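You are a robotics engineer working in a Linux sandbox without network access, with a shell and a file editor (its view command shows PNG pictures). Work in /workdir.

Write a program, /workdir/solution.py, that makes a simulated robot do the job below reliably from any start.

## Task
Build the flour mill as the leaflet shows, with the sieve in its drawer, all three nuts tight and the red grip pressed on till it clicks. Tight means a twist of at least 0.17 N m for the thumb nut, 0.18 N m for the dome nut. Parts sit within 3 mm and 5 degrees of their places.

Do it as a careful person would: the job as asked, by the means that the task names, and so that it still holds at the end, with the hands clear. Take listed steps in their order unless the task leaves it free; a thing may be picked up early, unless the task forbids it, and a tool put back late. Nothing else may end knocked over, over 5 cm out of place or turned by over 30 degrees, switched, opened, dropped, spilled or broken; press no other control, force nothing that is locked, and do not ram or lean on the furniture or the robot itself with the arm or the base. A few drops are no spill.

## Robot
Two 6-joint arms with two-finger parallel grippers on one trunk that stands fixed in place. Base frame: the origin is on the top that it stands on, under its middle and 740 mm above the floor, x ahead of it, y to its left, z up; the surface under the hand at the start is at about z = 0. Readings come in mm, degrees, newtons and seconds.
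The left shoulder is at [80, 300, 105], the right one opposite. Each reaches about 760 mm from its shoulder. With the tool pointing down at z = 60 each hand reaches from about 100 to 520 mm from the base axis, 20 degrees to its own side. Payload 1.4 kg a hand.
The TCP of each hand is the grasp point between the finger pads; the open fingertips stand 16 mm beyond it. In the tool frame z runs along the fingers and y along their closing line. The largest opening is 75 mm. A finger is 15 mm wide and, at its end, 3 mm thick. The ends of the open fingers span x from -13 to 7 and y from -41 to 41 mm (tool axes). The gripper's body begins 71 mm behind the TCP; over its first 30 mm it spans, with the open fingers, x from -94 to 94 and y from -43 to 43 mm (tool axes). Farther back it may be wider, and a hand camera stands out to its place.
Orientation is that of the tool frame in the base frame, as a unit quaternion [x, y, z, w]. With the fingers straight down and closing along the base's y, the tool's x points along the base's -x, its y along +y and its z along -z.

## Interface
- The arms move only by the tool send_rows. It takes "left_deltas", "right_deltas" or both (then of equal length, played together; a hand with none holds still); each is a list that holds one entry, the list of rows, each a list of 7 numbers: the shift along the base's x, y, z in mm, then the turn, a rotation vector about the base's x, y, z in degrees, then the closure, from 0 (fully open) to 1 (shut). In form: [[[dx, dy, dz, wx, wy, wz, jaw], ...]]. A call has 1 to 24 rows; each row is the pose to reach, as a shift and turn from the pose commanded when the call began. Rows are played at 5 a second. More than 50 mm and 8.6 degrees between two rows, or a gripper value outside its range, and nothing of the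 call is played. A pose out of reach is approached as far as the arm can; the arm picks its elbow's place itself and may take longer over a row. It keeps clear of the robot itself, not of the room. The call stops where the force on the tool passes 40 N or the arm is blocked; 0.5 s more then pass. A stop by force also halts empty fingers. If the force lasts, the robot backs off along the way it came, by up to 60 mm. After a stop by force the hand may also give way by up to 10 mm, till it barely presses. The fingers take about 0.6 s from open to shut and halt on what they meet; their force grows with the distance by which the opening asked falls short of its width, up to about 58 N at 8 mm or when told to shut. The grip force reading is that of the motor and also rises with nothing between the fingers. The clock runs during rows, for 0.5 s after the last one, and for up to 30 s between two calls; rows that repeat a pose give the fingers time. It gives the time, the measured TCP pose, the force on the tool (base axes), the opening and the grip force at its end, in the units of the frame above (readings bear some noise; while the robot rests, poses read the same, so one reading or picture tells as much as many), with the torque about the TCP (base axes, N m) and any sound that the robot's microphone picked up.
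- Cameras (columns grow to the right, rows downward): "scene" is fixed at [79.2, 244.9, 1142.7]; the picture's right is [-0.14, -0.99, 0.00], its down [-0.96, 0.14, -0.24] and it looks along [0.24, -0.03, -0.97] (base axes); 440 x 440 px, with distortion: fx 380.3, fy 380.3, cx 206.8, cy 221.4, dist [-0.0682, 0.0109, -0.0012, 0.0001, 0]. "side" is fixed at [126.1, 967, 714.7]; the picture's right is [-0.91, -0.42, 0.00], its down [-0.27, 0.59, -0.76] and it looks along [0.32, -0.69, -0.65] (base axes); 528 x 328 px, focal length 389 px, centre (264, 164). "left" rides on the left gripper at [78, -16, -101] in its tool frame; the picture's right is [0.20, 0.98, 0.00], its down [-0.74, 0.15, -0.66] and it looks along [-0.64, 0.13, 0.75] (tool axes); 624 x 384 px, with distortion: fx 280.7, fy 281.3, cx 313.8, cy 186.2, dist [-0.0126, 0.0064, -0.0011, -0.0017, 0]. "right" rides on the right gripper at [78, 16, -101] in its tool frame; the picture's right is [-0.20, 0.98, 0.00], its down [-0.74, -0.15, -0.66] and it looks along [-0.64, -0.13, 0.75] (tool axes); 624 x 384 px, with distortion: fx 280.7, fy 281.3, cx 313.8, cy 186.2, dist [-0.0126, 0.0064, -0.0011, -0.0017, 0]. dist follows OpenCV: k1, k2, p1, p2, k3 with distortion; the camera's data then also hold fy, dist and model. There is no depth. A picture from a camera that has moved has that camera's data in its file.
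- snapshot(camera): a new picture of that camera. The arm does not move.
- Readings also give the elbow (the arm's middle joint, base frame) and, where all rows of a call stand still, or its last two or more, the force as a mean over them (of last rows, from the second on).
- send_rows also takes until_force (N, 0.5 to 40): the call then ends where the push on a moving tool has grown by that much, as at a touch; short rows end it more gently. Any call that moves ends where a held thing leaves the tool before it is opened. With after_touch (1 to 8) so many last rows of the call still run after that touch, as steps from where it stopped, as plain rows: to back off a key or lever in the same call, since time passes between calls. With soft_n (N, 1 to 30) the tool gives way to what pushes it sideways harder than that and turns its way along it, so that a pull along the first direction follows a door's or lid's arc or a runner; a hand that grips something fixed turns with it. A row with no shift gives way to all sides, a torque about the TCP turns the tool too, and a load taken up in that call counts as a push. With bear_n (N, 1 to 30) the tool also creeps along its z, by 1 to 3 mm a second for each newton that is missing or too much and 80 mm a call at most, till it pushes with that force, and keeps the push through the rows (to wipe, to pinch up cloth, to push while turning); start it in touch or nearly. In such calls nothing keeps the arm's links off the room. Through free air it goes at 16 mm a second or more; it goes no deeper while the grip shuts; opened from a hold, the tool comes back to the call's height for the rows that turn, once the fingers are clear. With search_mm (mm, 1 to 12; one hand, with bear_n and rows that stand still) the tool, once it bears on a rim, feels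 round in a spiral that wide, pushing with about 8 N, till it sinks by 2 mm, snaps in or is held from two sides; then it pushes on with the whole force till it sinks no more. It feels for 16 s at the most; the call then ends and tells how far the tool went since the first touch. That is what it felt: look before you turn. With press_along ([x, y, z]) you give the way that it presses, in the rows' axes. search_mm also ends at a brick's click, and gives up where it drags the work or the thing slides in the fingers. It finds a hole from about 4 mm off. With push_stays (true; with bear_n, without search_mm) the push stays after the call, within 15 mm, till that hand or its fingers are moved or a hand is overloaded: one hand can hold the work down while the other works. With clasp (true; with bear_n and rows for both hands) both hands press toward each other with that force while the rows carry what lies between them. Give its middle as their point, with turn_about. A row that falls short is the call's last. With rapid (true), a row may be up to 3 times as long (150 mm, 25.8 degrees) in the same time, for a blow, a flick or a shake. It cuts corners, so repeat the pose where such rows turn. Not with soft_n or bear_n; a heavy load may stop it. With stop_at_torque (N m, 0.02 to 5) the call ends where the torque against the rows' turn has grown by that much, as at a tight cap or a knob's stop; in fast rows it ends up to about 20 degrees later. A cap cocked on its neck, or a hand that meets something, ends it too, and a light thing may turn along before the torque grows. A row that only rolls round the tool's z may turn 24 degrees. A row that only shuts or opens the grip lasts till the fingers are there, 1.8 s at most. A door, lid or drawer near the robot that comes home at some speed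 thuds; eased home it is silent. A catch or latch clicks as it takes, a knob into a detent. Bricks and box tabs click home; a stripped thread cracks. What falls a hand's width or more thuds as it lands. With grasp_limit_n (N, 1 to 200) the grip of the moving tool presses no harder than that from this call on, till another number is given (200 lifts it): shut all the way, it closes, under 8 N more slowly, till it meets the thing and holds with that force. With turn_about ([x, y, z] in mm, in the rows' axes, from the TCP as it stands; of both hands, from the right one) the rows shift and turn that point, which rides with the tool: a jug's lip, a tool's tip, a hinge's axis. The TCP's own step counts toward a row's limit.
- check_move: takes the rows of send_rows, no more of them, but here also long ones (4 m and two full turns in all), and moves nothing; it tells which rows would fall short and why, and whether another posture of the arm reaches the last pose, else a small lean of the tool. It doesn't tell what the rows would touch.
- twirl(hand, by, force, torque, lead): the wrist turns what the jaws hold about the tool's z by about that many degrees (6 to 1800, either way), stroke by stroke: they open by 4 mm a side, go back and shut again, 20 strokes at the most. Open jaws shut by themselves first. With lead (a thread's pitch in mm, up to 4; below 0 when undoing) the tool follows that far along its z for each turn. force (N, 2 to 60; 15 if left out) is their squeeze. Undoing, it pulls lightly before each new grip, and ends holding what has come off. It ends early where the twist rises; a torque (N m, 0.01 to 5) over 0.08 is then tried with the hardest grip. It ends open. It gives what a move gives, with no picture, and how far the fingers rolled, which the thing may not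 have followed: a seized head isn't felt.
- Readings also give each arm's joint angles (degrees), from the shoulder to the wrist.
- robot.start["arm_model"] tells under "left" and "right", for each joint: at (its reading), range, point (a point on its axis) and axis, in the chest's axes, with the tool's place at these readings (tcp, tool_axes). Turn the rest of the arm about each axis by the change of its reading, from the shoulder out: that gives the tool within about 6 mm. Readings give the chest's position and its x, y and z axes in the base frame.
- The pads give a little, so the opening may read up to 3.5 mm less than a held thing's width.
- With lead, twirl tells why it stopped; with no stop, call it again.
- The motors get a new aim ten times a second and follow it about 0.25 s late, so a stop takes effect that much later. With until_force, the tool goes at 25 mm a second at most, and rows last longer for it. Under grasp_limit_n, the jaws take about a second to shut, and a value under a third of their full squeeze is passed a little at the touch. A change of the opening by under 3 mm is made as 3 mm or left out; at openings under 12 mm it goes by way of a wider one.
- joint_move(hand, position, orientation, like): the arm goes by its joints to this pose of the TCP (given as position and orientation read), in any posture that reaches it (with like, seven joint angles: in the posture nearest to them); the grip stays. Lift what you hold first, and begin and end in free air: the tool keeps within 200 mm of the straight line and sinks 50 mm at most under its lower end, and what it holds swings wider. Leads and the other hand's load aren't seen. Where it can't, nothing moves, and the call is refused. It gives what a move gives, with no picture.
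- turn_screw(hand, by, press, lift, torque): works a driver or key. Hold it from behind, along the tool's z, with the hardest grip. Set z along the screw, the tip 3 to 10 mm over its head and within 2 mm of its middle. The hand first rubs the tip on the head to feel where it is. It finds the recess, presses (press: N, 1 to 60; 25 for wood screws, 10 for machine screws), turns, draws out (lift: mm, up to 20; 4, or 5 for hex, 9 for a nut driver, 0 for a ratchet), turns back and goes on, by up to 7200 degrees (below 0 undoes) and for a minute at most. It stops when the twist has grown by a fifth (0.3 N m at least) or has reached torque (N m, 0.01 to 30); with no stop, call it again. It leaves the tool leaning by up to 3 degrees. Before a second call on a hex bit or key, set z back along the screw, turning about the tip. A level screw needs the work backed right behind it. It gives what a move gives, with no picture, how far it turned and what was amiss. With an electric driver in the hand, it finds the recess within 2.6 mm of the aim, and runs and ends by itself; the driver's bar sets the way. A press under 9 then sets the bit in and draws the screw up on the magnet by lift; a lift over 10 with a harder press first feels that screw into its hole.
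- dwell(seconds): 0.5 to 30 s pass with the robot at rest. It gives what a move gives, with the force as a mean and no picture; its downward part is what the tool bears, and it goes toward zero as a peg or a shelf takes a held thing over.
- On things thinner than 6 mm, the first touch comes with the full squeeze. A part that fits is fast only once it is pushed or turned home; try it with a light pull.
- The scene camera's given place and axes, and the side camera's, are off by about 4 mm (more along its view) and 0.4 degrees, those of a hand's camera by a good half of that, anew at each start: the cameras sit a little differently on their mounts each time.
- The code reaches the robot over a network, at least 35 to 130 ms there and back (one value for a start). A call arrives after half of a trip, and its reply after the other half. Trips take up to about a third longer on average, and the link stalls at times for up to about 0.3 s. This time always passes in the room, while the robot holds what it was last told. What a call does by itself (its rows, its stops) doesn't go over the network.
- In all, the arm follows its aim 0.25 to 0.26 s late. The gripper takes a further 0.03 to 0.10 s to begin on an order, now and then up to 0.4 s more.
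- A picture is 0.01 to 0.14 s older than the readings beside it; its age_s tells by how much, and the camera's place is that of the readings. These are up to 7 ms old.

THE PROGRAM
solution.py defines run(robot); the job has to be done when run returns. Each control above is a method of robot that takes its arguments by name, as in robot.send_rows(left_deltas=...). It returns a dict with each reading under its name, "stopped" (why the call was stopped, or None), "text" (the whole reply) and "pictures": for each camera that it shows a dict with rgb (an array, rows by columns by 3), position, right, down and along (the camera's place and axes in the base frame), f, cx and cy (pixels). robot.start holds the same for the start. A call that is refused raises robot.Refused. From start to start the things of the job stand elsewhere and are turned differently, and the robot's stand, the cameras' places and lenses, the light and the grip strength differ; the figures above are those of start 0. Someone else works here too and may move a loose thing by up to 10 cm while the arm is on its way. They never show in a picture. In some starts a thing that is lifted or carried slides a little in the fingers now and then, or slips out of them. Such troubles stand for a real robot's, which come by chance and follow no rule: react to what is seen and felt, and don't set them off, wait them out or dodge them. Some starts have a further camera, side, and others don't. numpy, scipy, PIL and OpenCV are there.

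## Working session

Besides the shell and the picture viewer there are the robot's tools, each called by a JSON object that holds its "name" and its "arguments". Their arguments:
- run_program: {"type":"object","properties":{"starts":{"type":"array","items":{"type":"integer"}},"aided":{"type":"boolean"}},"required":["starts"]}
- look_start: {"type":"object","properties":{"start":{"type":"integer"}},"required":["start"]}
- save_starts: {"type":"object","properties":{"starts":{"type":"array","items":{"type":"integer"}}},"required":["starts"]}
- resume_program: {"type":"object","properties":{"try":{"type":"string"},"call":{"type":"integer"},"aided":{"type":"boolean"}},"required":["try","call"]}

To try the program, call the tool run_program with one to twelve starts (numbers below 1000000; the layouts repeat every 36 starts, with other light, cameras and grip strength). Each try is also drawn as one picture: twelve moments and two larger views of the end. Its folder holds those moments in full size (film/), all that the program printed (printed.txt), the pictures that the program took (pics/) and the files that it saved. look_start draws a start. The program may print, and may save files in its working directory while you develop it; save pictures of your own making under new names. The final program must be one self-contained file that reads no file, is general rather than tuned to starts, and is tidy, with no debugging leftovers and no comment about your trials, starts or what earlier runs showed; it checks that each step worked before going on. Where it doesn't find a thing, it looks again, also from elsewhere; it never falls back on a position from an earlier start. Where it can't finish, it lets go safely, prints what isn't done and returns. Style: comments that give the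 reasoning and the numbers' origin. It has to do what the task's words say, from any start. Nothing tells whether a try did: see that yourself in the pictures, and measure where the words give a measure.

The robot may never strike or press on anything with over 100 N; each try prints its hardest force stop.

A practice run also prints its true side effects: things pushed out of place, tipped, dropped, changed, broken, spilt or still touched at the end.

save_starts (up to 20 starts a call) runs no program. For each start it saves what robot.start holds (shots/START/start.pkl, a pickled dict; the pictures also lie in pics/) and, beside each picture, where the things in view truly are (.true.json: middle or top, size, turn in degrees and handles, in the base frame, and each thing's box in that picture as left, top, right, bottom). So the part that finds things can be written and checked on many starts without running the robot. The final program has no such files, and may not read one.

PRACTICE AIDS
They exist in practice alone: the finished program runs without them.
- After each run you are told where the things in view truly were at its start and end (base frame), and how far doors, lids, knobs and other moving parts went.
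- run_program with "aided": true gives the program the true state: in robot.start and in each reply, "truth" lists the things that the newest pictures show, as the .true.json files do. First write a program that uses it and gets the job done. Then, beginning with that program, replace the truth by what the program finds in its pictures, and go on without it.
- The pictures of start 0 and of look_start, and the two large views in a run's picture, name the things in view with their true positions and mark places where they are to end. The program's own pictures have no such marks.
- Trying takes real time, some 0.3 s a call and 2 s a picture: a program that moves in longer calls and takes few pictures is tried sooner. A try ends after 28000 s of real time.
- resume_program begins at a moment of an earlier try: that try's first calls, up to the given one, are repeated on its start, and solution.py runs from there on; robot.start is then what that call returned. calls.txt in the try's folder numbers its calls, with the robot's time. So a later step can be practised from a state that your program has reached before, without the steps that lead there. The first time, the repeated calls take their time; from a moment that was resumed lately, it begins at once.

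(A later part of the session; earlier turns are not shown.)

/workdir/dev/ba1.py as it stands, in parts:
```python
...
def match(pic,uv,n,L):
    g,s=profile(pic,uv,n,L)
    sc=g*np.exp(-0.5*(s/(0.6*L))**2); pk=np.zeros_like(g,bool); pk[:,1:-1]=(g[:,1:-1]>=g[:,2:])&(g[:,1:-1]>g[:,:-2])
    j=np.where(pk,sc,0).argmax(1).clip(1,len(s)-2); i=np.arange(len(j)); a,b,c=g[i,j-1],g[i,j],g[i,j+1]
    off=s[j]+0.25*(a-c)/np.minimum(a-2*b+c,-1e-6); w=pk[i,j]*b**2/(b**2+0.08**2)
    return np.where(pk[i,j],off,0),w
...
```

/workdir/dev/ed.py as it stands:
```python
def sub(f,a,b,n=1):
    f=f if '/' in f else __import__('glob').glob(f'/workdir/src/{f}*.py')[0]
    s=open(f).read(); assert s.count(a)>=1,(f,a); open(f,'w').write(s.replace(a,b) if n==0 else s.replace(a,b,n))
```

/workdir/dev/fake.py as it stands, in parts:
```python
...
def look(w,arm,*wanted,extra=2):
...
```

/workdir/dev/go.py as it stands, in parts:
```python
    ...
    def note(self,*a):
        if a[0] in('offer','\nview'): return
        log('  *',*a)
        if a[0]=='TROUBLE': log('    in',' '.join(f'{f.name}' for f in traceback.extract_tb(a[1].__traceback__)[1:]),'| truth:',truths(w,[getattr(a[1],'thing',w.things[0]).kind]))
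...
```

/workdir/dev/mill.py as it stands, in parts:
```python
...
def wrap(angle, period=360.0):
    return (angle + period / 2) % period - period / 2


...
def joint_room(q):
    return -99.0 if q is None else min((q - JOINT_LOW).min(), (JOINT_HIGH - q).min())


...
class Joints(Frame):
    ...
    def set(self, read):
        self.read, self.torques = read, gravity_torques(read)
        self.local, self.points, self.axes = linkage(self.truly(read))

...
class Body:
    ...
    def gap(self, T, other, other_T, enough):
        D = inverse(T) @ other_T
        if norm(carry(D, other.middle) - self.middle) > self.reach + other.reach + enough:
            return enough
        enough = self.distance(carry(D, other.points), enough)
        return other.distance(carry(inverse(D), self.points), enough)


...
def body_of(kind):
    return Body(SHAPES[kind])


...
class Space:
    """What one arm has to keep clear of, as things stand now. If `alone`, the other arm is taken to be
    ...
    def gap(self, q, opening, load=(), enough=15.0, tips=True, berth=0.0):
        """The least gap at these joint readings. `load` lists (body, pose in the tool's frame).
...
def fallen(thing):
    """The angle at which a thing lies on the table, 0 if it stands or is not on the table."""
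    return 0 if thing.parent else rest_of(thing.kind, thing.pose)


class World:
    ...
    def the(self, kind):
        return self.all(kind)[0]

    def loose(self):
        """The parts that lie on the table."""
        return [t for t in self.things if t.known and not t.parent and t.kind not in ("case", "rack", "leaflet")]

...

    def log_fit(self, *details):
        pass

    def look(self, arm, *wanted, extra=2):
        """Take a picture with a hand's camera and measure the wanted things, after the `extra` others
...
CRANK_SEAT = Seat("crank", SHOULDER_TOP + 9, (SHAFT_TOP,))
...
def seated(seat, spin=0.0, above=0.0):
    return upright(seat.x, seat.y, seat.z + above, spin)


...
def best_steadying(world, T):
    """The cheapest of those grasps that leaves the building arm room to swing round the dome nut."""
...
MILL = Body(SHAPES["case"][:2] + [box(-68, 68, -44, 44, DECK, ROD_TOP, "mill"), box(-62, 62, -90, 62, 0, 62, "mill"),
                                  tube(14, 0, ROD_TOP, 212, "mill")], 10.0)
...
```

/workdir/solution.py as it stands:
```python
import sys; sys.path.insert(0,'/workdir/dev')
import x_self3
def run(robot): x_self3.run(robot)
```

```bash
cd /workdir; cat src/p00_head.py src/p82_drawer.py src/p87_crank.py; grep -n "note(" src/*.py | grep -v "arm.note\|self.note(" | cut -c1-110; python -m pyflakes --version; cat tmp/f15.txt | cut -c1-170 | tail -30
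```

```text
"""Builds the flour mill of the leaflet."""

import collections
import contextlib
import functools
import itertools
import math

import cv2
import numpy as np
from scipy.linalg import block_diag
from scipy.ndimage import binary_fill_holes
from scipy.spatial import ConvexHull
from scipy.spatial.distance import cdist
from scipy.spatial.transform import Rotation
# ----------------------------------------------------------------------------
# The drawer. It is carried in as far as the fingers fit under the case's top
# plate, and then pushed home by its knob.
# ----------------------------------------------------------------------------

DRAWER_OUT, DRAWER_LET_GO = 135.0, 34.0  # how far it stands out: clear of the case's foot, and at the end
DRAWER_FOOT, DRAWER_LIFT = 12.0, 1.2  # it has 4 mm of room above it, and may as well touch below
LEDGE, MOUTH = 121.5, 112.0  # here its back is over the case's foot but short of its top, and at its walls


def in_lane(out, above=DRAWER_LIFT):
    return pose((0, -out, DRAWER_FOOT + above))


def behind_knob(grasp, out):
    """The pose, in the case's frame, of shut fingers that touch the knob of a drawer that is so far out."""
    return in_lane(out, 0) @ shifted(grasp.pose, (0, -27.5, -16))


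def lane_poses(grasp):
    """The tool's poses, in the case's frame, all through putting the drawer in."""
    return ([in_lane(DRAWER_OUT, above) @ grasp.pose for above in (25, DRAWER_LIFT)]
            + [in_lane(out) @ grasp.pose for out in (85, DRAWER_LET_GO)]
            + [in_lane(DRAWER_LET_GO, 35) @ grasp.pose, behind_knob(grasp, DRAWER_LET_GO + 10), behind_knob(grasp, 0)])


def plan_lane(space, case, grasp):
    cost, qs = joint_cost(space.arm, [case @ T for T in lane_poses(grasp)])
    if cost == math.inf:
        return cost
    return cost + gap_cost(min(space.gap(q, opening) for q, opening in zip(qs, (13, 13, 13, 21, 21, 0, 0))))


def slide_in(arm):
    """Carry the held drawer into the case."""
    world = arm.world
    case, drawer = world.the("case"), world.the("drawer")

    def goal(out, above=DRAWER_LIFT):
        return case.pose @ in_lane(out, above) @ inverse(drawer.local)

    def out():
        return -carry(inverse(case.pose), drawer.place)[1]

    def look():
        drawer.loosen([0.2, 0.2, 0.2, 0.4, 0.4, 0.4])
        case.loosen(lying("case", 0.3, 0.2))
        world.look(arm, drawer, case)
        if world.seen[case] is False and not world.look(arm, case):
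            raise Lost(case)
        world.note("drawer", difference(drawer.pose, case.pose @ in_lane(0)))

    arm.travel(goal(DRAWER_OUT, 25))
    look()
    for attempt in range(4):
        back = carry(drawer.local, (0, 50, 0))
        settle(arm, goal(LEDGE + 4, 9), back, 2.5, 2.5)
        look()
        settle(arm, goal(LEDGE, 6), back, 1.2, 2)
        settle(arm, goal(LEDGE, 0.5), back, 0.8, 1)
        world.note("ledge", difference(drawer.pose, case.pose @ in_lane(0, 0)))
        arm.glide(shifted(arm.aim, case.pose[:3, 1] * (out() - MOUTH + 12)), 2)
        if out() > MOUTH - 5:
            feel_in(arm, back, case.pose[:3, 1], 1 + attempt / 3)
        if out() < MOUTH - 5:
            break
        arm.move(goal(DRAWER_OUT, 9), step=6)
    else:
        raise Trouble("the drawer does not go into the case")
    for stop in (80, 55, DRAWER_LET_GO):
        arm.push(goal(stop), step=5, until_force=8)
        look()
    if out() > DRAWER_LET_GO + 20:
        raise Trouble("the drawer sticks")
    arm.glide(lifted(arm.aim, -5), 2)
    stands = out()
    arm.release(4)
    drawer.put(case, in_lane(stands, 0), [0.8, 2, 0.3, 0.3, 0.3, 0.8])
    arm.withdraw(35)


def push_home(world):
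    arm, case, drawer = world.builder, world.the("case"), world.the("drawer")
    space = Space(arm, [drawer], alone=True)
    grasp = cheapest([(g.cost, g) for g in grasps("drawer")], lambda g: plan_lane(space, case.pose, g))[1]
    if grasp is None:
        raise Trouble("no room to push the drawer")
    world.helper.park()
    arm.grip(0)
    for force in (3.5, 4.5, 6):  # the case itself slides at about 8 N
        arm.travel(case.pose @ behind_knob(grasp, 10 - drawer.local[1, 3]))
        arm.move(case.pose @ behind_knob(grasp, 0), step=4)
        arm.glide(arm.pressing(arm.aim, UP * 8, case.pose[:3, 1] * force), 4)
        arm.move(case.pose @ behind_knob(grasp, 10), step=8)
        arm.withdraw(20)
        drawer.put(case, in_lane(0, 0), [0.8, 3, 0.3, 0.3, 0.3, 0.5])
        case.loosen(lying("case", 1, 0.5))
        seen = world.look(arm, drawer, case)
        world.note("home", seen, difference(drawer.local, in_lane(0, 0)))
        if seen and drawer.local[1, 3] > -1.5:
            return
    raise Trouble("the drawer does not shut")


def fit_drawer(world):
    case, drawer = world.the("case"), world.the("drawer")
    if drawer.parent is not case:
        if not world.holder(drawer):
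            make_site(world)
        slide_in(fetch(world, drawer, lambda space, g: plan_lane(space, case.pose, g)))
    push_home(world)
# ----------------------------------------------------------------------------
# The crank. The shaft turns along with the dome nut, so the other hand holds
# the crank's pin meanwhile.
# ----------------------------------------------------------------------------


def pin_poses(T, grasp):
    """The hand's poses at the pin of a crank that is level at T or droops from there, and over it."""
    return [lifted(T @ tip @ grasp.pose, height) for tip in (np.eye(4), DROOP) for height in (0, 38)]


def steadying(world, T):
    """(cost, grasp) choices for the helping hand on the pin of a crank at T, judged by the joints and
    by how far the hand stays beyond the shaft, as seen from the building arm."""
    away = heading(world.builder.radial(T[:3, 3]))
    for lean, yaw in itertools.product(range(35, 80, 10), range(0, 360, 15)):
        point = np.array([CRANK_PIN_X, 0, 12.0]) + heading(yaw) * lean / 9  # a flat hand takes it deeper
        grasp = Grasp(leaning(point, yaw, lean), 8.0, 0)
        palm = (carry(T @ grasp.pose, (0, 0, -110)) - T[:3, 3])[:2]
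        if abs(wrap(yaw + yaw_of(T) - world.helper.radial(T[:3, 3]))) < 70 and norm(palm) > 85:
            cost = joint_cost(world.helper, pin_poses(T, grasp))[0]
            yield cost + max(0, 80 - palm @ away[:2]) / 20 + lean / 40, grasp


def best_steadying(world, T):
    """The cheapest of those grasps that leaves the building arm room to swing round the dome nut."""
    builder, helper, without = world.builder, world.helper, [world.the("crank"), world.the("dome nut")]
    space = Space(helper, without, alone=True)
    nut = T[:3, 3] + UP * (DOME_SEAT.z - CRANK_SEAT.z + NUT_HOLD + 4)
    swing = [builder.joints_for(leaning(nut, builder.radial(nut) + spin, 40)) for spin in (-50, -25, 0, 25, 50)]

    def extra(grasp):
        qs = [helper.joints_for(at) for at in pin_poses(T, grasp)]
        cost = gap_cost(min(space.gap(q, 24) for q in qs))
        if cost < math.inf:
            beside = Space(builder, without, other_at=qs[0])
            cost += (math.inf, math.inf, math.inf, 6, 2, 0)[sum(joint_room(q) > 3 and beside.gap(q, 37) > 9 for q in swing)]
        return cost

    return cheapest(sorted(steadying(world, T), key=lambda choice: choice[0])[:30], extra)


def fit_crank(world):
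    """It goes on where the helping hand can get at it, and clear of the rods, which it would droop on."""
    case = world.the("case")
    turns = [(best_steadying(world, case.pose @ seated(CRANK_SEAT, spin))[0] + max(0, 40 - abs(wrap(spin, 180))) / 2, spin)
             for spin in range(0, 360, 10) if abs(wrap(spin, 180)) > 15]
    turns = sorted(turn for turn in turns if turn[0] < math.inf)[:10]
    world.note("crank turns", np.array(turns).T)
    if not turns:
        raise Trouble("the other hand would not get at the crank")
    fit_part(world, world.the("crank"), CRANK_SEAT, turns)


def tighten_dome_nut(world):
    builder, helper = world.builder, world.helper
    case, crank, nut = world.the("case"), world.the("crank"), world.the("dome nut")
    builder.park()
    level = seated(CRANK_SEAT, yaw_of(crank.local))
    cost, grasp = best_steadying(world, case.pose @ level)
    if grasp is None:
        raise Trouble("the other hand can't get at the crank")
    world.note("steady", cost, round(180 - lean_of(grasp.pose)), round(yaw_of(crank.pose @ grasp.pose)))
    reach_for(helper, crank, grasp, 0, (20, 8))
    if not 4 < helper.grip(0) < 11:
        raise Trouble("the fingers missed the crank's pin")
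    # Tipped, the crank bites on the shaft and keeps that from turning.
    helper.glide(lifted(helper.aim, -6), 3)
    hold, raised = inverse(crank.pose) @ helper.pose, []

    def attend(left):
        """The nut would jam on the tipped crank's high side, so for the last turns the crank is held
        level, and pushed toward the shaft instead."""
        if left < 4 and not raised:
            raised.append(seated(CRANK_SEAT, yaw_of(crank.local)))
            T = case.pose @ raised[0]
            helper.move(T @ hold, step=3)
            settle(helper, T @ hold, UP * FINGER_TIP, 3, 1.5, tries=2)
            helper.glide(shifted(helper.aim, -4 * T[:3, 0]), 3)
            crank.put(case, raised[0], [1, 1, 0.5, 2, 2, 2])

    screw_down(builder, nut, DOME_SEAT, attend)
    helper.release(6)
    helper.withdraw(35)
    crank.loosen([0.5, 0.5, 0.5, 0.5, 3, 4])
    seen = world.look(helper, crank)
    world.note("crank", seen, difference(crank.local, seated(CRANK_SEAT, yaw_of(crank.local)))[3:], crank.local[:3, 3], nut.local[:3, 3])
    builder.withdraw(30)
    helper.park()
    if abs(crank.local[2, 0]) > math.sin(math.radians(4)):  # half of its droop when it is loose
        raise Trouble("the crank is not clamped level")


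def point_crank(world):
    """The leaflet shows the crank along the bridge, to the right. The tight nut turns it there."""
    arm, case, crank = world.builder, world.the("case"), world.the("crank")
    if abs(yaw_of(crank.local)) < 2.5:
        return
    spanner = Spanner(arm, world.the("dome nut"))
    spanner.approach()
    for _ in range(10):
        crank.put(case, seated(CRANK_SEAT, yaw_of(crank.local)), [0.8, 0.8, 0.5, 1, 1, 8])
        world.look(arm, crank, case)
        off = wrap(yaw_of(crank.local) - 160) + 160  # only a small overshoot is turned back
        world.note("crank at", round(off, 1), world.seen[crank])
        if abs(off) < 2.5:
            arm.withdraw(30)
            return
        spanner.line_up()
        turn, _ = spanner.twist(min(off, spanner.first - spanner.last))
        crank.local = spun(-turn) @ crank.local
    raise Trouble("the crank does not turn")


def fit_grip(world):
    crank, grip = world.the("crank"), world.the("grip")
    arm, spin = bring(world, grip, GRIP_SEAT)
    aim, point = arm.aim_for(crank.pose @ seated(GRIP_SEAT, spin) @ inverse(grip.local)), grip.local[:3, 3]
    world.heard, clicked = "", False
    for force in (12, 18, 24, 30, 35):  # push fits take 6 to 30 N
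        if arm.held and not clicked:
            arm.glide(arm.pressing(aim, point, -UP * force), 6)
            clicked = "snap" in world.heard or "click" in world.heard
    world.note("heard", world.heard)
    arm.glide(aim, 8)
    let_go(arm, grip, GRIP_SEAT._replace(thread=0), spin)
    if not clicked and grip.local[2, 3] > GRIP_SEAT.z + 0.8:
        raise Trouble("the grip has not clicked")
src/p50_arm.py:64:    def note(self, read):
src/p62_find.py:203:        world.note("offer", kind, lean, round(match, 2), round(evidence, 2), T[:2, 3], rou
src/p62_find.py:233:                world.note("took", kind, round(score, 2), rest_of(kind, T))
src/p62_find.py:261:            world.note("\nview", views.index(view))
src/p64_survey.py:107:                world.note("found", thing.kind, "where it was")
src/p64_survey.py:117:            world.note("found", thing.kind, thing.place, "moved", round(norm(thing.place
src/p75_fetch.py:73:    world.note("spot", kind, best[2][1].side, best[1][:2, 3], round(bearing(best[1][:3, 1]
src/p75_fetch.py:181:        world.note("way", thing.kind, round(cost, 1), arm.side, grasp and round(180 - lea
src/p80_fit.py:124:            world.note("aligned", difference(thing.pose, place(gate, gate)))
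src/p80_fit.py:127:            world.note("sank to", difference(thing.pose, place(gate, gate)))
src/p80_fit.py:132:                world.note("felt", difference(thing.pose, place(gate, gate)))
src/p80_fit.py:158:        world.note("end", difference(thing.pose, place(end, seat.gates[-1])))
src/p80_fit.py:202:    world.note("seated", seen, off)
src/p82_drawer.py:51:        world.note("drawer", difference(drawer.pose, case.pose @ in_lane(0)))
src/p82_drawer.py:61:        world.note("ledge", difference(drawer.pose, case.pose @ in_lane(0, 0)))
src/p82_drawer.py:99:        world.note("home", seen, difference(drawer.local, in_lane(0, 0)))
src/p85_screw.py:87:        arm.world.note("torque", np.round(arm.torque, 2).tolist())
src/p85_screw.py:98:    arm.world.note("stroke", round(180 - lean_of(spanner.grasp)), spanner.first, spanner.l
src/p85_screw.py:110:        arm.world.note("left", round(left, 2))
src/p85_screw.py:119:        arm.world.note("twist", round(turn), snug)
src/p85_screw.py:125:            arm.world.note("check", round(turn), tight)
src/p87_crank.py:49:    world.note("crank turns", np.array(turns).T)
src/p87_crank.py:63:    world.note("steady", cost, round(180 - lean_of(grasp.pose)), round(yaw_of(crank.pose @
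src/p87_crank.py:87:    world.note("crank", seen, difference(crank.local, seated(CRANK_SEAT, yaw_of(crank.loca
src/p87_crank.py:105:        world.note("crank at", round(off, 1), world.seen[crank])
src/p87_crank.py:124:    world.note("heard", world.heard)
src/p90_site.py:83:    world.note("site", round(cost, 1), start[:2, 3], round(yaw_of(start)), "to", goals[n][1
src/p90_site.py:98:        world.note("case", miss, round(creep, 1), round(turn), round(slip))
src/p95_run.py:55:            world.note("TROUBLE", trouble)
    torque [0.0, 0.0, 0.0]
    twist 120 False
    left 0.92
    torque [0.0, 0.0, 0.0]
    twist 120 False
    left 0.5
    torque [0.0, 0.0, 0.0]
    twist 120 False
    left 0.08
    torque [0.0, 0.0, 0.0]
    twist 0 True
    torque [0.0, 0.0, 0.0]
    torque [0.0, 0.0, 0.0]
    check 0 True
    crank True [0. 0. 0.] [  0.    0.  176.8] [  0.    0.  187.9]
pointing the crank
    crank at 140.0 True
    torque [0.0, 0.0, 0.0]
    crank at 20.0 True
    torque [0.0, 0.0, 0.0]
    crank at 0.0 True
the grip
    way grip 1.0 left 35 [np.float64(0.1)]
    aligned [-0.  -0.   2.5 -0.   0.  -0. ]
    sank to [ -0.2  -0.  -11.   -0.    0.   -0. ]
    end [-0.2 -0.  -3.  -0.   0.  -0. ]
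    heard snap
    seated True [0. 0. 0. 0. 0. 0.]
pointing the crank again
15 OK cpu 71 sim 970 calls 550 pics 208 relays [] sites [] 0 hard [] ['the drawer 9', 'the thumb nut 10', 'the crank 13'] 
python3.13: No module named pyflakes
```

```bash
cd /workdir; export PYTHONPATH=$PYTHONPATH:/workdir/tmp:/workdir/dev:/workdir/src OMP_NUM_THREADS=1; grep -iE "spot|site|TROUBLE|way thumb" tmp/f15.txt | cut -c1-150; cat > dev/build.py <<'E'
"""concatenate src/p*.py -> dev/mill.py (library for dev) and dev/final.py (notes stripped); with 'final' also -> solution.py"""
import glob,sys,re
s='\n\n'.join(open(f).read().rstrip()+'\n' for f in sorted(glob.glob('/workdir/src/p*.py')))
open('/workdir/dev/mill.py','w').write(s)
s=s.replace('    def log_fit(self, *details):\n        pass\n\n','')
s=''.join(l for l in s.splitlines(True) if not re.match(r'\s*((arm\.)?world\.note|self\.log_fit)\(',l))
compile(s,'final','exec')
open('/workdir/dev/final.py','w').write(s)
if 'final' in sys.argv: open('/workdir/solution.py','w').write(s)
E
cat > dev/lint.py <<'E'
import ast,re,collections
s=open('/workdir/dev/final.py').read(); t=ast.parse(s)
for i,l in enumerate(s.splitlines(),1):
    if len(l)>120: print('long',i,len(l),l.strip()[:150])
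loads=collections.Counter(n.id for n in ast.walk(t) if isinstance(n,ast.Name) and isinstance(n.ctx,ast.Load))
attrs=collections.Counter(n.attr for n in ast.walk(t) if isinstance(n,ast.Attribute) and isinstance(n.ctx,ast.Load))
for n in t.body:
    names=[]
    if isinstance(n,(ast.FunctionDef,ast.ClassDef)): names=[n.name]
    elif isinstance(n,ast.Assign): names=[m.id for x in n.targets for m in ast.walk(x) if isinstance(m,ast.Name)]
    elif isinstance(n,(ast.Import,ast.ImportFrom)): names=[a.asname or a.name for a in n.names]
    for x in names:
        if not loads[x] and x!='run': print('unused global',x)
    if isinstance(n,ast.ClassDef):
        for m in n.body:
            if isinstance(m,ast.FunctionDef) and not m.name.startswith('__') and not attrs[m.name]: print('unused method',n.name,m.name)
for n in ast.walk(t):
    if isinstance(n,ast.Attribute) and isinstance(n.ctx,ast.Store) and not attrs[n.attr]: print('unused attr',n.attr,n.lineno)
    if isinstance(n,ast.FunctionDef):
        L={m.id for m in ast.walk(n) if isinstance(m,ast.Name) and isinstance(m.ctx,ast.Load)}
        S={m.id for m in ast.walk(n) if isinstance(m,ast.Name) and isinstance(m.ctx,ast.Store)}|{a.arg for a in n.args.args}
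        for x in S-L-{'_','self'}: print('unused local',n.name,x)
import builtins
D={m.id for m in ast.walk(t) if isinstance(m,ast.Name) and isinstance(m.ctx,ast.Store)}|{a.arg for a in ast.walk(t) if isinstance(a,ast.arg)}|{n.name for n in ast.walk(t) if isinstance(n,(ast.FunctionDef,ast.ClassDef,ast.ExceptHandler))}|{(a.asname or a.name) for a in ast.walk(t) if isinstance(a,ast.alias)}|set(dir(builtins))
print('undefined',set(loads)-D); print(len(s.splitlines()),'lines')
E
python dev/build.py; python dev/lint.py
```

```text
    site 7.2 [338.  54.] 64 to [338.  54.] 169 []
    site 0.5 [338.2  52.4] 169 to [338.2  52.4] 169 []
    way thumb nut 0.6 left 30 [np.float64(0.6)]
    way thumb nut inf left None [np.float64(0.8)]
    spot thumb nut left [370. 200.] -15 6.7 lean 0
    way thumb nut 0.9 left 30 [np.float64(0.8)]
15 OK cpu 71 sim 970 calls 550 pics 208 relays [] sites [] 0 hard [] ['the drawer 9', 'the thumb nut 10', 'the crank 13'] 
long 2807 124 cost += (math.inf, math.inf, math.inf, 6, 2, 0)[sum(joint_room(q) > 3 and beside.gap(q, 37) > 9 for q in swing)]
long 2816 123 turns = [(best_steadying(world, case.pose @ seated(CRANK_SEAT, spin))[0] + max(0, 40 - abs(wrap(spin, 180))) / 2, spin)
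long 3054 135 and not fallen(thing) and not takeable(thing, (MILL, site)) and takeable(thing, (body_of("case"), world.the("case").pose))]
unused local tighten_dome_nut cost
unused local tighten_dome_nut seen
unused local edges eye
unused attr force 903
unused attr torque 903
unused attr force 1350
unused attr torque 1351
undefined set()
3151 lines
```

```bash
cd /workdir; export PYTHONPATH=$PYTHONPATH:/workdir/tmp:/workdir/dev:/workdir/src OMP_NUM_THREADS=1; grep -n "\.force\|\.torque" dev/h.py dev/go.py dev/fake.py dev/ck.py | cut -c1-200; python - <<'E'
from ed import sub
sub('p50','''        self.force, self.torque = np.zeros(3), np.zeros(3)
''','')
sub('p60','''                arm.force = np.array(reply.get(side + "_mean force", reply[side + "_wrist_force"]), float)
                arm.torque = np.array(reply[side + "_ft_torque"], float)
''','')
sub('p85','''        arm.world.note("torque", np.round(arm.torque, 2).tolist())
''','')
sub('p87','''            cost += (math.inf, math.inf, math.inf, 6, 2, 0)[sum(joint_room(q) > 3 and beside.gap(q, 37) > 9 for q in swing)]
''','''            clear = sum(joint_room(q) > 3 and beside.gap(q, 37) > 9 for q in swing)
            cost += {5: 0, 4: 2, 3: 6}.get(clear, math.inf)
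''')
sub('p87','''    turns = [(best_steadying(world, case.pose @ seated(CRANK_SEAT, spin))[0] + max(0, 40 - abs(wrap(spin, 180))) / 2, spin)
             for spin in range(0, 360, 10) if abs(wrap(spin, 180)) > 15]
''','''    off_rods = {spin: abs(wrap(spin, 180)) for spin in range(0, 360, 10)}
    turns = [(best_steadying(world, case.pose @ seated(CRANK_SEAT, spin))[0] + max(0, 40 - off) / 2, spin)
             for spin, off in off_rods.items() if off > 15]
''')
sub('p87','cost, grasp = best_steadying(world, case.pose @ level)','_, grasp = best_steadying(world, case.pose @ level)')
sub('p87','world.note("steady", cost, round','world.note("steady", round')
sub('p87','''    seen = world.look(helper, crank)
    world.note("crank", seen, diff''','''    world.look(helper, crank)
    world.note("crank", world.seen[crank], diff''')
sub('p90','''    def takeable(thing, mill):''','''    case = world.the("case")

    def takeable(thing, mill):''')
sub('p90','''Space(arm, [world.the("case"), *world.loose()], [mill], alone=True)''','''Space(arm, [case, *world.loose()], [mill], alone=True)''')
sub('p90','''            and not fallen(thing) and not takeable(thing, (MILL, site)) and takeable(thing, (body_of("case"), world.the("case").pose))]''',
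'''            and not fallen(thing) and not takeable(thing, (MILL, site))
            and takeable(thing, (body_of("case"), case.pose))]''')
E
python dev/build.py; python dev/lint.py; cat dev/h.py
```

```text
unused local edges eye
undefined set()
3153 lines
"""dev harness: logging, overlays, truth, checkpoints"""
import resource,sys,os,time,pickle,json,traceback,glob
sys.path.insert(0,'/workdir/dev')
import mill; from mill import *
from k import watchdog
np.set_printoptions(precision=1,suppress=True,linewidth=170)
KIND={'mill case':'case','flour drawer':'drawer','flour sieve':'sieve','mill shaft':'shaft','grinding cone':'cone','grinding ring':'ring','mill hopper':'hopper','bridge bar':'bridge','bearing bush':'bush','copper spacer':'spacer','crank grip':'grip'}
LOG=[None]; N=[0]; T0=time.time()
def log(*a):
    if LOG[0] is None: LOG[0]=open('log.txt','w')
    print(*a,file=LOG[0],flush=True)
def tpose(t):
    k=KIND.get(t['name'],t['name']); T=upright(t['centre'][0],t['centre'][1],t['foot_top_z'][0],t['yaw'])
    if k=='drawer': T=T@pose((0,20,0))
    if k=='crank': T=T@pose((-42,0,0))
    return k,T
def from_truth(w,things,grip=None,sig=2.0):
    seen={}
    for t in things:
        k,T=tpose(t)
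        if k not in SHAPES: continue
        th=w.all(k)[seen.get(k,0)]; seen[k]=seen.get(k,0)+1; th.put(None,T,lying(k,sig,2)); th.known=True
    s=w.the('shaft').place; ps=sorted((p.place for p in w.all('pillar')),key=lambda p:norm(p-s))
    r=w.the('rack'); r.put(None,upright(ps[0][0],ps[0][1],0,bearing(s-ps[1])-90),lying('rack',sig,2)); r.known=True
    if grip: g=w.the('grip'); g.put(None,upright(*grip),lying('grip',4,0)); g.known=True
def overlay(w,pic,eye,res,z=2):
    im=cv2.resize(pic.rgb[:,:,::-1],None,fx=z,fy=z,interpolation=cv2.INTER_CUBIC)
    for t,ok in res.items():
        if ok is None: continue
        s=Sight(pic,eye,t.solids,t.pose,w.hiders(t))
        for u in s.pixels(s.points): cv2.circle(im,tuple(np.round((u+.5)*z-.5).astype(int)),0 if ok else 1,(255,255,0) if ok else (255,0,255),-1)
    return im[::-1,::-1].copy()
class Tap:
    """wraps robot: numbers and logs calls"""
    def __init__(s,robot): s.robot=robot; s.start=robot.start; s.Refused=robot.Refused; s.last=robot.start
    def __getattr__(s,name):
        def f(**k):
            N[0]+=1; t0=time.time()
            try: r=getattr(s.robot,name)(**k)
            except s.Refused as e: log(N[0],name,'REFUSED',e); raise
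            if 'truth' in r: s.truth=r['truth']
            if name=='snapshot':
                c=k['camera']; os.makedirs('raw',exist_ok=True); pickle.dump({a:b for a,b in r['pictures'][c].items() if a!='rgb'},open(f'raw/{N[0]:04d}_{c}.pkl','wb')); cv2.imwrite(f'raw/{N[0]:04d}_{c}.png',r['pictures'][c]['rgb'][:,:,::-1],[cv2.IMWRITE_PNG_COMPRESSION,1])
            if name=='send_rows':
                h=[x for x in k if x.endswith('_deltas')][0]; rows=k[h][0]; h=h[:-7]
                odd=[l for l in r['text'].split('\n') if not l.startswith(('left_','right_','time','chest','left joints','right joints','truth'))]
                log(N[0],f"t={r['time']:.1f} r{time.time()-t0:.1f}",h[0],len(rows),'d',np.array(rows[-1][:6]),'j%.2f'%rows[-1][6],{a:b for a,b in k.items() if not a.endswith('_deltas')} or '','got',np.array(r[h+'_position'])-s.last[h+'_position'],turn_vector(read_pose(r,h)[:3,:3]@read_pose(s.last,h)[:3,:3].T),'z',r[h+'_position'][2],'w',r[h+'_gripper_width'],r[h+'_grasp_force'],'F',np.array(r.get(h+'_mean force',r[h+'_wrist_force'])),'M',r[h+'_ft_torque'],odd or '',r['stopped'] or '')
            elif name!='snapshot': log(N[0],name,{a:b for a,b in k.items() if not a.endswith('_deltas')},[l for l in r['text'].split('\n') if not l.startswith(('left_','right_','time','chest','left joints','right joints','truth'))])
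            if 'time' in r: s.last=r
            return r
        return f
FITS=[]
def log_fit(self,picture,eye,thing,found,wide):
    link=self.belief.link(thing,eye)
    with open('fits.pkl','ab') as f: pickle.dump(dict(n=N[0],lens=(picture.focal,picture.centre,picture.dist),table=picture.table,eye=eye.pose,kind=thing.kind,T=thing.pose,cov=link@self.belief.cov@link.T,nudge=found.nudge,edge=found.edge,fill=found.fill,good=found.good,wide=wide,others=[(t.kind,t.pose) for t in self.things if t.known and t is not thing],hands=[(a.width,a.pose) for a in self.arms.values()]),f)
    FITS.append(f"{thing.kind}{' WIDE' if wide else ''}{'' if found.good else ' BAD'} n{found.count} e{found.edge:.2f} f{-1 if found.fill is None else found.fill:.2f} s{found.surprise:.0f} d{norm(found.nudge[:3]):.1f}")
World.log_fit=log_fit
_look=World.look; _snap=World.snapshot
def snap(self,arm=None): self.lastpic=_snap(self,arm); return self.lastpic
def look(self,arm,*wanted,**k):
    FITS.clear(); t=time.time(); res=_look(self,arm,*wanted,**k)
    log(N[0],'look',f'{time.time()-t:.1f}s',' | '.join(FITS))
    if SAVE[0]: os.makedirs('ov',exist_ok=True); cv2.imwrite(f'ov/{N[0]:04d}.jpg',overlay(self,self.lastpic,arm.eye.pose,self.seen),[1,88])
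    return res
SAVE=[True]
World.look=look; World.snapshot=snap
def checkpoint(obj,w,name):
    r,p=w.robot,getattr(w,'lastpic',None); w.robot=None; w.lastpic=None
    pickle.dump((N[0],obj),open(f'ck_{name}.pkl','wb')); w.robot=r; log('== checkpoint',name,'call',N[0],f'real {time.time()-T0:.0f}s',resource.getrusage(0).ru_maxrss//1024,'MB')
def restore(path,robot):
    watchdog(1500); N[0],w=pickle.load(open(path,'rb')); w.robot=Tap(robot)
    for t in w.things: t.solids=SHAPES[t.kind]
    return w.robot,w

def versus(w,*kinds):
    """estimate against truth for things in the newest pictures"""
    for t in getattr(w.robot,'truth',[]):
        k,T=tpose(t)
        if k in kinds:
            th=min(w.all(k),key=lambda x:norm(x.place-T[:3,3])); log('   truth',k,t['centre'],t['foot_top_z'],'yaw',t['yaw'],'tilt',t.get('tilt'),'| est',th.place,'yaw %.1f lean %.1f'%(yaw_of(th.pose),lean_of(th.pose)))
World.note=lambda self,*a: log('  *',*a)

def refind(w,t):
    """dev: take the thing's place from the truth"""
    w.robot.snapshot(camera='scene'); L=[tpose(x) for x in w.robot.truth]; others=[o for o in w.all(t.kind) if o is not t]
    L=[T for k,T in L if k==t.kind and all(norm(o.place-T[:3,3])>10 for o in others)]
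    t.put(None,L[0],lying(t.kind,2,2)); t.known=True; log('refound',t.kind,t.place)
def fetch(w,a,t,g):
    for i in range(2):
        c,spin=plan_pick(Space(a,[t]),t.kind,t.pose,g)
        try: return pick(a,t,g,spin)
        except Trouble as e: log('TROUBLE',e); a.move(lifted(a.pose,60)); refind(w,t)
    raise Trouble('fetch')
def sync(w,robot):
    for s,a in w.arms.items():
        a.note(read_pose(robot.start,s)); a.aim=a.read; a.width=a.opening=robot.start[s+'_gripper_width']
def tr(w,name,near=None):
    L=[t for t in w.robot.truth if t['name']==name]
    return min(L,key=lambda t:-t['centre'][2]) if L else None
```

```bash
cd /workdir; for r in runs/051_*; do echo $r $(grep "== checkpoint" $r/log.txt | tail -1) $(grep END $r/log.txt | grep -o "t=[0-9]* cpu.*"); done; free -m; df -h /workdir | tail -1; ls runs | sed 's/_start/ /' | awk '$1>=44{printf "%s:%s ",$1,$2}'; cat > solution.py <<'E'
import sys; sys.path.insert(0,'/workdir/dev')
import go
def run(robot): go.run(robot)
E
```

```text
runs/051_start15 == checkpoint 12 call 491 real 854s 355 MB t=999 cpu 264 real 1095
runs/051_start20 == checkpoint 22 call 936 real 1552s 366 MB t=1523 cpu 225 real 1555
runs/051_start25 == checkpoint 22 call 1008 real 1605s 369 MB t=1602 cpu 237 real 1607
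runs/051_start26 == checkpoint 22 call 877 real 1437s 389 MB t=1416 cpu 216 real 1440
runs/051_start3 == checkpoint 12 call 498 real 842s 355 MB t=1322 cpu 322 real 1304
runs/051_start32 == checkpoint 22 call 1925 real 2439s 387 MB t=2713 cpu 287 real 2441
runs/051_start33 == checkpoint 22 call 953 real 1668s 359 MB t=1593 cpu 266 real 1671
runs/051_start34 == checkpoint 22 call 963 real 1614s 378 MB t=1559 cpu 246 real 1617
runs/051_start35 == checkpoint 22 call 874 real 1490s 365 MB t=1412 cpu 211 real 1492
               total        used        free      shared  buff/cache   available
Mem:            3984         413        3425          13         414        3571
Swap:              0           0           0
/dev/vda        252G   10G   72G  13% /
044:0 044:37 044:38 044:4 044:42 044:7 045:32 046:1 046:10 046:11 046:2 046:3 046:5 046:6 046:8 047:1 047:2 047:3 047:5 047:6 047:8 048:12 048:13 048:14 048:15 048:16 048:17 049:19 049:20 049:21 049:22 049:23 049:24 050:25 050:26 050:27 050:28 050:29 050:30 050:31 051:15 051:20 051:25 051:26 051:3 051:32 051:33 051:34 051:35 052:15 053:15 
```

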